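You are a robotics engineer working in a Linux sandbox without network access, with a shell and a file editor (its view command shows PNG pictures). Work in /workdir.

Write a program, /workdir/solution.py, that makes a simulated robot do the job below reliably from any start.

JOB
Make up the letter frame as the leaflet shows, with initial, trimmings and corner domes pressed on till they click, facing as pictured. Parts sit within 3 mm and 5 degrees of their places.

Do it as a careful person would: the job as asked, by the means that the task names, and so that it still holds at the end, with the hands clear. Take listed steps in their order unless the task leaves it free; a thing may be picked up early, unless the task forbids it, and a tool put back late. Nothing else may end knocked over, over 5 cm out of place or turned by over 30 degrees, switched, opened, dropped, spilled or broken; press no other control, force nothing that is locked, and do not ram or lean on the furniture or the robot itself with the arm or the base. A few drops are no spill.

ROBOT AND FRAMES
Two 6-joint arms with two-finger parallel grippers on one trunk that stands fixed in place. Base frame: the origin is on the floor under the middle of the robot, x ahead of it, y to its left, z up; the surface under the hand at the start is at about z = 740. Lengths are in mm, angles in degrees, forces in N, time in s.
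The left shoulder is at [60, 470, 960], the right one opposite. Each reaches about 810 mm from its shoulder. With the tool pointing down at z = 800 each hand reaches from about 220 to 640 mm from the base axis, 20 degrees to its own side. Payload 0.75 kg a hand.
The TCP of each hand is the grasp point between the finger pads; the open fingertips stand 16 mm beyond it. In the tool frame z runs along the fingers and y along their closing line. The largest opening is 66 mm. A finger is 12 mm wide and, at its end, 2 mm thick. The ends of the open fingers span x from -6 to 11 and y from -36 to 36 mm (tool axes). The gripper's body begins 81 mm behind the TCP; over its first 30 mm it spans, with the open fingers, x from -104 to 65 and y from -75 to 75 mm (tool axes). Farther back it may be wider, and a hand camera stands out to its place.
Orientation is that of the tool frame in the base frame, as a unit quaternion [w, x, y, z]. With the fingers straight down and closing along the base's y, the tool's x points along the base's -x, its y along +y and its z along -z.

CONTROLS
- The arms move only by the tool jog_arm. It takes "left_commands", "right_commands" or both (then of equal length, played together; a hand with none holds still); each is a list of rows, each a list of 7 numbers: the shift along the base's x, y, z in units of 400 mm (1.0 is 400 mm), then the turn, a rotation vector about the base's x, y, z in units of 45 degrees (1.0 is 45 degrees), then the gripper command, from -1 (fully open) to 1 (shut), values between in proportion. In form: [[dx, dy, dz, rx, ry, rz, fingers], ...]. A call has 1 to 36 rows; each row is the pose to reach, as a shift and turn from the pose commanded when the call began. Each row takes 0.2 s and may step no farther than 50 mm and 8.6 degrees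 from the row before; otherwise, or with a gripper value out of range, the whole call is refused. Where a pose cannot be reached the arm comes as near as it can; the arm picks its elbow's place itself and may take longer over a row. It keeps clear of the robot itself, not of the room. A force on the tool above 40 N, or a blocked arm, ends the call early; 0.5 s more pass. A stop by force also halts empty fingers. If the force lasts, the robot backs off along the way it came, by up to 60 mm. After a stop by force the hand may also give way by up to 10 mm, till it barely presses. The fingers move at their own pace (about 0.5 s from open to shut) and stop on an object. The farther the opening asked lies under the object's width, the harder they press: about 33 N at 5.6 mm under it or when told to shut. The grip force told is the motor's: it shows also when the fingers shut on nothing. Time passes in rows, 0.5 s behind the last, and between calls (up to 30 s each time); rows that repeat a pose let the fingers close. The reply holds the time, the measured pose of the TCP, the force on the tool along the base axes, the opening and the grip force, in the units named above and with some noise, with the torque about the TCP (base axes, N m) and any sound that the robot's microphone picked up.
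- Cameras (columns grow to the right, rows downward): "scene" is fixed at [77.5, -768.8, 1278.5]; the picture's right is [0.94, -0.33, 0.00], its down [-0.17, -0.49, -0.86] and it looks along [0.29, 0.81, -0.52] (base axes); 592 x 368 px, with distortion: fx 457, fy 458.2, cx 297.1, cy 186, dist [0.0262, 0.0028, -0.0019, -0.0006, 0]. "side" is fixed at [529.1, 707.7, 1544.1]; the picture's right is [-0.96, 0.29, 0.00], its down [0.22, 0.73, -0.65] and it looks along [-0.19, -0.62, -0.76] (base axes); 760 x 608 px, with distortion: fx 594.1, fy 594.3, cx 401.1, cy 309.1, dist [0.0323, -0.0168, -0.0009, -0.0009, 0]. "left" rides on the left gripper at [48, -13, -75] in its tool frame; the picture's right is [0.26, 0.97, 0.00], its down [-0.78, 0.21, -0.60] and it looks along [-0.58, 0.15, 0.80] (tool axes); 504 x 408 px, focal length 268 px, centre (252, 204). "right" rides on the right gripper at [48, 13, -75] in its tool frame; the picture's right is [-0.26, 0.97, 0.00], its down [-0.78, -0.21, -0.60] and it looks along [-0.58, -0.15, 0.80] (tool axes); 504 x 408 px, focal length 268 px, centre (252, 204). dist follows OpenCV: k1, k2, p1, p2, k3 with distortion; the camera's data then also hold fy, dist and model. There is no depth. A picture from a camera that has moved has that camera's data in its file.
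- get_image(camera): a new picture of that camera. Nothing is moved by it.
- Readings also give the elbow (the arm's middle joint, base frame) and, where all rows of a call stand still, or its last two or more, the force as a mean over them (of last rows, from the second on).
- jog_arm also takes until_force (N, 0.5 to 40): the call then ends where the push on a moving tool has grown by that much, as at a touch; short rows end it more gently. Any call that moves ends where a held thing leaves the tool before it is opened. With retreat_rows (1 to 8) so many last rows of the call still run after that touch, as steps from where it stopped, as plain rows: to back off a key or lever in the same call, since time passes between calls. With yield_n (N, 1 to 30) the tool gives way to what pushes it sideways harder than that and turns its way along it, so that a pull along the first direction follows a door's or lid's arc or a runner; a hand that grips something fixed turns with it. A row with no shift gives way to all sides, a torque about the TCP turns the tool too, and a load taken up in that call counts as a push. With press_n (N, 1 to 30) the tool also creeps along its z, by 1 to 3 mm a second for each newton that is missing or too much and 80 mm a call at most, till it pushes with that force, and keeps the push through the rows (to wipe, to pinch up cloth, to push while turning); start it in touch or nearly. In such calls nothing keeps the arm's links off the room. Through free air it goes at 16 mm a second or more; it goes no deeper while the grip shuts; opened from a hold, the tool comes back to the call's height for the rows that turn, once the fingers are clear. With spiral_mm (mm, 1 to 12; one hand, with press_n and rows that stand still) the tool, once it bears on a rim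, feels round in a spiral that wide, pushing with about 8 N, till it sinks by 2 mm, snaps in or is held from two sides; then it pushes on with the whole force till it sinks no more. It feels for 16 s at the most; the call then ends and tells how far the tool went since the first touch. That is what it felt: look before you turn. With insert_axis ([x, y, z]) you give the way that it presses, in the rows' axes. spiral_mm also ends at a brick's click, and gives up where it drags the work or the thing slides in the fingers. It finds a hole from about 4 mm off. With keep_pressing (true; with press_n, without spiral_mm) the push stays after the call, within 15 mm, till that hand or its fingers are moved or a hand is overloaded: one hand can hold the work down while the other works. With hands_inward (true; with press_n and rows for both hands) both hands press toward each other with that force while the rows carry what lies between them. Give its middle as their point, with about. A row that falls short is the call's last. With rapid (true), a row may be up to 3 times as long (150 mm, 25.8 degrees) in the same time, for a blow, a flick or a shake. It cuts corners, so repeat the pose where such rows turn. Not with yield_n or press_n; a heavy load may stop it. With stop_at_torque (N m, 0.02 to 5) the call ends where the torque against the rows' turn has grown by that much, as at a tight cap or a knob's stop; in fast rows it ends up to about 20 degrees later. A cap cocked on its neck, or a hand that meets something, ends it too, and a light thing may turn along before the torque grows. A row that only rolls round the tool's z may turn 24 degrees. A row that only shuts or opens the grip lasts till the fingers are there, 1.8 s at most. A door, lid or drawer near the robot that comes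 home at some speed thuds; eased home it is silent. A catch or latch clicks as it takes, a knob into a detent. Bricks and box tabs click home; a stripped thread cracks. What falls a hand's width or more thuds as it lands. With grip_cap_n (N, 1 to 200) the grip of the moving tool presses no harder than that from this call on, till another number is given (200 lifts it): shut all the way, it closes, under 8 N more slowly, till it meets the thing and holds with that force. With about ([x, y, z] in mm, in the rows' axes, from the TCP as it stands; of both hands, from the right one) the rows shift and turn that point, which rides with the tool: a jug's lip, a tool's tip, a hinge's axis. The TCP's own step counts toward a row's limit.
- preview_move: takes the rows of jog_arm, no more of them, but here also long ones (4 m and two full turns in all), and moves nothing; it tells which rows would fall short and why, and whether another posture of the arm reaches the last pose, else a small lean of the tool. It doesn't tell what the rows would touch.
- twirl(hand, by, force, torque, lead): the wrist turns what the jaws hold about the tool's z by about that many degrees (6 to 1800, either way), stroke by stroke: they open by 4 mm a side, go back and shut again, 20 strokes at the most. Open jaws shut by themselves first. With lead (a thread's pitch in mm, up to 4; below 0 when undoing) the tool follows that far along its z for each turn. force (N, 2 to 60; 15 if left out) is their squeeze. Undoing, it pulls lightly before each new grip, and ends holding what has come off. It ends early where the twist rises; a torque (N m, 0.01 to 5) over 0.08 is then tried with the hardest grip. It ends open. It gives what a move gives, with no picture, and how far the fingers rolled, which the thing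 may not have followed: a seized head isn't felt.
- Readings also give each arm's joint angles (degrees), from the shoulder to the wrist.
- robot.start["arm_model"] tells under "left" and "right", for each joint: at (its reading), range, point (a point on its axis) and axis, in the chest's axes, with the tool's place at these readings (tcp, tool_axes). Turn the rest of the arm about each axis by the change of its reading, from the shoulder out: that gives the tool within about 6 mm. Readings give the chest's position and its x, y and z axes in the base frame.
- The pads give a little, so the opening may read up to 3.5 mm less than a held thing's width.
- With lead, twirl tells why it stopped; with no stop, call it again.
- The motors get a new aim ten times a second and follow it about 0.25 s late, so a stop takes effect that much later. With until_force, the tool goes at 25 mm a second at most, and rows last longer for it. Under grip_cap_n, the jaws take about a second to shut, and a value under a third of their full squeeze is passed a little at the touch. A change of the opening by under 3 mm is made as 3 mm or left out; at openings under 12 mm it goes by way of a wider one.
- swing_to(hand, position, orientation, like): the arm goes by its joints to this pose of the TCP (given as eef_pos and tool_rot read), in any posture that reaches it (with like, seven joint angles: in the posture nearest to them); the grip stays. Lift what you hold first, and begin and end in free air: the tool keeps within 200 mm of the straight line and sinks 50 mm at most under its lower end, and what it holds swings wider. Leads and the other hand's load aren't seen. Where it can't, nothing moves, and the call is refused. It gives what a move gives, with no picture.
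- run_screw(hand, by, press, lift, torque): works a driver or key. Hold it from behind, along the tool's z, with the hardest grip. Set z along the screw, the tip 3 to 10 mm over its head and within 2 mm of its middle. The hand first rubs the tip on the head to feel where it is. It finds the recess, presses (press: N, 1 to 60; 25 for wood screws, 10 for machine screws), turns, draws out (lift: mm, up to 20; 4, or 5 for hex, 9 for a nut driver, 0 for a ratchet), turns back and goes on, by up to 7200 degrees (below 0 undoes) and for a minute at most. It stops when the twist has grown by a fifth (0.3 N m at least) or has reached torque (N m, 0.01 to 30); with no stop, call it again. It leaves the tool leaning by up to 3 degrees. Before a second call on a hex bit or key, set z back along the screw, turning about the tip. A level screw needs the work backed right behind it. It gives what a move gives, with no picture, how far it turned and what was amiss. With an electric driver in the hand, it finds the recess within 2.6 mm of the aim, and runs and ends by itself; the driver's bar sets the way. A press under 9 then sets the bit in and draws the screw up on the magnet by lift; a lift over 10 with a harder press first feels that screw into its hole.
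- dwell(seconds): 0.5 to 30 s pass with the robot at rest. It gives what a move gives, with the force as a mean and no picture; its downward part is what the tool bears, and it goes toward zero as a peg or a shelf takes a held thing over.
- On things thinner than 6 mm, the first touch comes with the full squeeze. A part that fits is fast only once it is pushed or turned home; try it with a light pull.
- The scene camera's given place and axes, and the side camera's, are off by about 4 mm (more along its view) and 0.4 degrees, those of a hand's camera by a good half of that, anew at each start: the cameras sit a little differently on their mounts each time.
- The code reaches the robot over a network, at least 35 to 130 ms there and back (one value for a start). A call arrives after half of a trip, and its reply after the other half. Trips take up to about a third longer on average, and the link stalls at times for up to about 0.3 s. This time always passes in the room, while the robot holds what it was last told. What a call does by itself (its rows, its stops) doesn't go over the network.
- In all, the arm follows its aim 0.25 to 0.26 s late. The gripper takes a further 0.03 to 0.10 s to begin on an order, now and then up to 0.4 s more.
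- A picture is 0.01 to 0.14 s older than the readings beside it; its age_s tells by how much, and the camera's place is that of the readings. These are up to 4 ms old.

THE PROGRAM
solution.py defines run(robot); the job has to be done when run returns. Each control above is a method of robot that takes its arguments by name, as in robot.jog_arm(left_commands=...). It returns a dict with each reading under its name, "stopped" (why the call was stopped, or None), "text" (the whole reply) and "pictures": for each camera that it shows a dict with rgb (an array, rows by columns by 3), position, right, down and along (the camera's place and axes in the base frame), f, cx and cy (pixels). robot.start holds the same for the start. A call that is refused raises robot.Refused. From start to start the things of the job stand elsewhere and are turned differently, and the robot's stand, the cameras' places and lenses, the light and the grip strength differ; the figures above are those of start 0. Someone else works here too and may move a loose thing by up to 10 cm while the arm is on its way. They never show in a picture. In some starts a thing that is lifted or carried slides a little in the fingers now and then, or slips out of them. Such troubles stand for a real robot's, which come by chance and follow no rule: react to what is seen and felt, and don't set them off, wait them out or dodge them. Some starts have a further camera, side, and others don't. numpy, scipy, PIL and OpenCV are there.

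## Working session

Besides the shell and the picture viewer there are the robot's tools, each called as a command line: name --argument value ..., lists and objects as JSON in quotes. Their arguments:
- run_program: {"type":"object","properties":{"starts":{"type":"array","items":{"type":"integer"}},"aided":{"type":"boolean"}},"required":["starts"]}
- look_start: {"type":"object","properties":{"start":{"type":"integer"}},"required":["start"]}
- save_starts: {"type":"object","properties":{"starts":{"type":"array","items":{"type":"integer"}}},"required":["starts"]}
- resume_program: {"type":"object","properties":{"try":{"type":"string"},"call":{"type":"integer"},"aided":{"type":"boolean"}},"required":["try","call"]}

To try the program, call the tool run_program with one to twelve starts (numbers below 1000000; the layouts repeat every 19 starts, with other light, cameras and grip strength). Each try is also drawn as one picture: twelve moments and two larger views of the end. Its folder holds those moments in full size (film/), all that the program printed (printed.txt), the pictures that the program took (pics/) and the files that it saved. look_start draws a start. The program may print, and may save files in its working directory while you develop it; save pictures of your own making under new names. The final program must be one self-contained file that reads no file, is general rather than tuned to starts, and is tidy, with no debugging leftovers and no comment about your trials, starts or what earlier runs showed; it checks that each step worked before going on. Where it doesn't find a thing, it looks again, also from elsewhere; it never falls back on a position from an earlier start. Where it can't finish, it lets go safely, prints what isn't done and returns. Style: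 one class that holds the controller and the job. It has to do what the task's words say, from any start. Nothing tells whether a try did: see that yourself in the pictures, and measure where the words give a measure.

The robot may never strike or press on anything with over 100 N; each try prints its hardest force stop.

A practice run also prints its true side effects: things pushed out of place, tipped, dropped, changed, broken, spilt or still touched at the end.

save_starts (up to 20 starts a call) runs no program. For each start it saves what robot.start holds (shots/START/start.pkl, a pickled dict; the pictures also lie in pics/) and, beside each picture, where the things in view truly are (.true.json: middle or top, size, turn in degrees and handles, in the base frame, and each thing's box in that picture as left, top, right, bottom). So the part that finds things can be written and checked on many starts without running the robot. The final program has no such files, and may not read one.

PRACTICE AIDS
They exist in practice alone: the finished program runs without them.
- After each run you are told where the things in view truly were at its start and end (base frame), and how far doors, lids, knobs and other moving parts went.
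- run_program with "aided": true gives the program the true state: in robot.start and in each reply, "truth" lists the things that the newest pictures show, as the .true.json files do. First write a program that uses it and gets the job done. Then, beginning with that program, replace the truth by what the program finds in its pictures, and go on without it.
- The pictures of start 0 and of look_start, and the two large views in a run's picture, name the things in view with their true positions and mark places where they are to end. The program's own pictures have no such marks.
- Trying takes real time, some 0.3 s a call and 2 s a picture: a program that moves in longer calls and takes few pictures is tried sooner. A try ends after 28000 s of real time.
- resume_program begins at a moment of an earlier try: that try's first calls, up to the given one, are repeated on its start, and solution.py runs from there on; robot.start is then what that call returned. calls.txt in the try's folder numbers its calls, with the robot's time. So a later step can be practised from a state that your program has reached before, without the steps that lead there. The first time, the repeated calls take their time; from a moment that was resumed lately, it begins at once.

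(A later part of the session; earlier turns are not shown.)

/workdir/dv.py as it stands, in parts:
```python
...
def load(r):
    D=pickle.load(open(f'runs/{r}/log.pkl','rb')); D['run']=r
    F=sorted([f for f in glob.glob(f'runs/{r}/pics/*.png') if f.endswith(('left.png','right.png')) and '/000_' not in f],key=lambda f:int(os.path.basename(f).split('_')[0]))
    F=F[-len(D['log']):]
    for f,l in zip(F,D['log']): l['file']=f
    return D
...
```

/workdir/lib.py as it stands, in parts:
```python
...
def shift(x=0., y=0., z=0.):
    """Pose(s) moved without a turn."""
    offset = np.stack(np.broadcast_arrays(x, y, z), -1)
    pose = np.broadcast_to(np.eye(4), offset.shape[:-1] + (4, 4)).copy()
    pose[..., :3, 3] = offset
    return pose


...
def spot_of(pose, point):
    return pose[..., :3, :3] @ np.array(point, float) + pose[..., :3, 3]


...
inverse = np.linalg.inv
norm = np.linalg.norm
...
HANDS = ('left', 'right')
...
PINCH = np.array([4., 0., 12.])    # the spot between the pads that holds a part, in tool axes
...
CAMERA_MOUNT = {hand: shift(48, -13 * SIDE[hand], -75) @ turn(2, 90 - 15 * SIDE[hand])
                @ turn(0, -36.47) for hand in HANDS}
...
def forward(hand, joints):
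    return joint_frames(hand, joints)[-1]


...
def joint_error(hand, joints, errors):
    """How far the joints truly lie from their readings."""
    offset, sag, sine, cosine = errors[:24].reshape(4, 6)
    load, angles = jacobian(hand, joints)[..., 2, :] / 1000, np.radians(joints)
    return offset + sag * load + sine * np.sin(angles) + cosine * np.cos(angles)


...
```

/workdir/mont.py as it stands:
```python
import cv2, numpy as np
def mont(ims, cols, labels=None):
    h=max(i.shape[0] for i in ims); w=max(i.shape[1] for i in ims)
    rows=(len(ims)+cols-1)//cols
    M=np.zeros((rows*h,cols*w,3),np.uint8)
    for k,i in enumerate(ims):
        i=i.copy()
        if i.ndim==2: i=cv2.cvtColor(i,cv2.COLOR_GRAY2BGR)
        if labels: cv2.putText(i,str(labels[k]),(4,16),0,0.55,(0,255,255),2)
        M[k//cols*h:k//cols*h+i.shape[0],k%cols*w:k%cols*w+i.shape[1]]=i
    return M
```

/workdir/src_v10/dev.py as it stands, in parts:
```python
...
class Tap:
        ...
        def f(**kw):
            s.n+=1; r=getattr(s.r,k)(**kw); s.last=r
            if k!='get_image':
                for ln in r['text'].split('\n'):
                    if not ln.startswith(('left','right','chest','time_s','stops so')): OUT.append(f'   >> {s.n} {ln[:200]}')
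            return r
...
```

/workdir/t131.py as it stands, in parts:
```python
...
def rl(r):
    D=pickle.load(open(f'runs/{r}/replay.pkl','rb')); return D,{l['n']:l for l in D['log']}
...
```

```bash
cd /workdir; cat > t133.py <<'EOF'
from t131 import *
for r,lo,hi in (('046_start383',330,724),('046_start384',330,734)):
    D,L=rl(r)
    N=sorted(int(f.split('/')[-1].split('_')[0]) for f in glob.glob(f'runs/{r}/pics/*.png') if '/000_' not in f)
    A=[x.split() for x in open(f'runs/{r}/calls.txt')]; C=dict(zip(N,[i for i,x in enumerate(A) if x[3]=='get_image']))
    print(r,'swings at',[i+1 for i,x in enumerate(A) if x[3]=='swing_to'],'last call',C[hi-1])
    s=''
    for n,l in L.items():
        if lo<n<hi:
            T=forward(l['hand'],l['q']+joint_error(l['hand'],l['q'],l['err'])); p=spot_of(inverse(D['board'])@T,PINCH)
            if p[2]<70: s+=f" {n}{l['hand'][0]}:{p[2]:.0f}"+('*' if abs(p[0])<115 and abs(p[1])<90 else '')
    print(s)
D,L=rl('046_start384'); E=load('048_start384')
for n in (708,719,733): print(n,L[n]['q'])
for l in E['log'][-3:]: print(l['n'],l['q'])
EOF
python3 t133.py; sed -n '/ 106[0-9]\.\| 10[7-9][0-9]\.\| 11[01][0-9]\./p' runs/046_start384/calls.txt | tr '\n' ';' | sed 's/ s / /g;s/jog_arm/j/g'
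```

```text
046_start383 swings at [1, 2, 577] last call 669
 340l:1 342l:1 345l:2 347l:3 353l:60* 366l:49* 372l:40* 389l:53* 393r:54 397r:45 410r:4 412r:4 415r:4 417r:4 422r:56* 437r:24* 450r:25* 464r:46* 467r:40 471r:37 483r:3 485r:3 488r:3 490r:3 494r:54* 505r:23* 522r:43* 525r:43 529r:44 539r:3 541r:3 544r:3 546r:3 551r:55* 561r:27* 574r:26* 597r:43* 600r:56 603r:40 618r:3 620r:3 623r:4 625r:4 631r:55* 644r:25* 663r:44* 666r:49 669r:40 685r:3 687r:4 690r:4 692r:4 696r:55* 706r:36* 723r:42*
046_start384 swings at [1, 2, 19, 30, 61, 71, 130, 708] last call 680
 332r:5 334r:4 337r:4 339r:4 346r:56* 357r:27* 377r:49* 380r:42 383r:42 398r:6 400r:6 403r:6 405r:6 410r:57* 424r:28* 436r:26* 452r:27* 470r:28* 490r:48* 493r:44 497r:44 507r:5 509r:5 513r:5 515r:5 519r:56* 530r:28* 551r:45* 554r:54 557r:58 561r:42 575r:5 577r:6 580r:8 582r:8 588r:57* 603r:29* 618r:49* 621r:50 626r:44 637r:5 639r:5 642r:6 644r:6 648r:55* 659r:26* 674r:47* 677r:54 680r:46 697r:2 699r:3 702r:4 704r:4 708r:55* 719r:44* 733r:43*
708 [47.03 57.17 45.62 -3.7  52.89 18.87]
719 [47.47 60.29 41.64 -3.76 53.88 19.07]
733 [47.16 59.1  43.6  -3.65 55.36 18.76]
37 [46.92 56.77 46.67 -3.47 52.29 18.73]
51 [47.37 61.   43.38 -3.7  53.16 19.41]
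67 [46.86 58.62 44.69 -2.99 54.38 18.14]
633 1060.3 j;634 1061.3 j;635 1062.3 j;636 1063.3 j;637 1064.3 j;638 1065.3 j;639 1066.3 j;640 1067.3 j;641 1068.3 j;642 1069.5 j;643 1070.7 j;644 1072.0 j;645 1073.1 dwell;646 1073.2 get_image;647 1074.3 dwell;648 1074.4 get_image;649 1076.8 j;650 1077.9 dwell;651 1078.0 get_image;652 1079.2 dwell;653 1079.3 get_image;654 1081.1 j;655 1087.8 j;656 1088.8 dwell;657 1088.9 get_image;658 1091.0 j;659 1092.4 j;660 1093.4 j;661 1094.3 j;662 1095.3 j;663 1096.3 j;664 1097.3 j;665 1098.9 j;666 1100.0 dwell;667 1100.1 get_image;668 1102.0 j;669 1103.4 j;670 1104.4 j;671 1105.4 j;672 1106.4 j;673 1107.4 j;674 1108.4 j;675 1109.4 j;676 1110.4 j;677 1111.5 j;678 1112.9 j;679 1115.1 j;680 1116.2 dwell;681 1116.3 get_image;
```

```bash
cd /workdir; cat > t134.py <<'EOF'
from dv import *
import json
def poses(r):
    P=[]
    for f in sorted(glob.glob(r+'/pics/*.json'),key=lambda f:int(f.split('/')[-1].split('_')[0])):
        if 'true' in f: continue
        n,c=f.split('/')[-1][:-5].split('_'); j=json.load(open(f))
        if c not in HANDS or int(n)==0: continue
        T=shift(*j['position']); T[:3,:3]=Rotation.from_matrix(np.array([j[a] for a in('right','down','along')]).T).as_matrix(); T=T@inverse(CAMERA_MOUNT[c])
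        P.append((int(n),c,T,spot_of(T,PINCH)))
    return P
if __name__=='__main__':
  for r in sorted(glob.glob('runs/046_*')+glob.glob('runs/036_*')+glob.glob('runs/035_*')):
    P=poses(r); row=[]
    for i in range(4,len(P)-2):
        a,b,c,d,h,s,e=P[i-4:i+3]
        if norm(a[3]-b[3])<1 and norm(c[3]-d[3])<1 and h[1]==s[1]==d[1]==e[1] and norm((h[3]-s[3])[:2])<16 and 9<=s[0]-h[0]<=30 and norm((e[3]-h[3])[:2])<16:
            dz=s[3][2]-h[3][2]; row.append(f'{dz:.0f}'+(f'({s[0]}{s[1][0]})' if dz>-21 else ''))
    print(r[5:],' '.join(row))
EOF
python3 t134.py
```

```text
035_start190 
035_start191 
035_start192 
035_start194 
035_start195 
035_start198 
035_start199 
035_start200 
035_start201 
035_start202 
035_start203 
035_start208 
036_start191 -29 -29 -29 -29 -33 -27 -32 -14(936l) -29 -32 -7(1469l) 7(1576l) -29 -26 -9(1828l) -25
036_start192 -33 -30 -33 -34 -35 -32 -29 -27 -33 -30 -33 16(1658r) -8(1708l) -28
036_start208 -33 -19(453l) -27 -31 -31 -29 -34 -28 -26 -32 -33 -30 -27 -8(2008l) -29
036_start288 44(232l) -11(336l) -28 -29 -32 -30 -27 -35 -16(838l) -31 -31 -8(1468l) -30 -32 -28
036_start290 -8(295r) -29 -26 -31 -28 -25 -31 -29 -32 -29 -25 -26 -27
036_start291 -43 -8(419l) -34 -30 -30 -29 -30 -31 -14(961l) -31 -29 -24 -6(1552l) -30 -30 -28
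036_start292 -31 -29 -30 -30 -29 -30 -27 -17(924l) -27 -28 -27 -10(1734l) -28
036_start294 -12(272l) -25 -31 -33 -27 -29 -26 -32 -15(1008l) -30 -31 -5(1535l) -11(1709l) -26
036_start296 -35 -34 -32 -30 -28 -32 -34 -29 -33 88(1504l) -30 -30 -32 -37 -30
036_start298 -29 -29 -28 -27 -27 -28 -29 -31 -30 -29 -26 -31 -29 -26
036_start300 -32 -25 -28 -27 -28 -27 -28 -29 -31 -33 -28 -34 -29 -24 -24
036_start301 -27 -28 -28 -31 -28 -27 -33 -35 -31 -33 -28 -24 -25
046_start380 3(275l) -32 -29 -31 -31 -25 -27 -11(827l) -34 -28 -31 -9(1407l) -28 -34 -28
046_start381 -37 -32 -30 -29 -28 -33 -16(929l) -33 -33 -7(1516l) -25 -10(1722l) -25
046_start382 -35 -31 -32 -29 -30 -32 -32 -30 -30 -25 -27 -28 -31 -8(1712l) -24
046_start383 43(261l) -11(366l) -32 -31 -28 -30 -19(706r)
046_start384 -29 -29 -30 -11(719r)
046_start385 -10(262r) -31 -27 -28 -29 -29 -30 -29 -28 -31 -29 -28 -20(1459l) -25 -28 -27 -26
046_start386 -9(433l) -33 -30 -29 -33 -28 -28 -15(1015l) -33 -29 -30 -6(1627l) -27 -29 -30 -27
046_start387 -30 -26 -31 -34 -29 -31 -29 -14(934l) -29 41(1168l) -18(1209l) -9(1560l) -29 -10(1751l) -28
046_start388 -33 -27 -27 -28 -25 -28 -29 -28 -27 -28 -29 -29 -23 -27 -27 -25
046_start389 -11(290l) -31 -30 -30 -29 -32 -31 -15(953l) -31 -30 -10(1539l) -27 -11(1741l) -27
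046_start390 -30 -29 -30 -29 -28 -29 -16(894l) -30 -31 -9(1478l) -25 -11(1669l) -27
046_start391 -32 -33 -33 -28 -34 -29 -32 -27 -29 -29 -30 -29 -30 -6(2075l) -27
```

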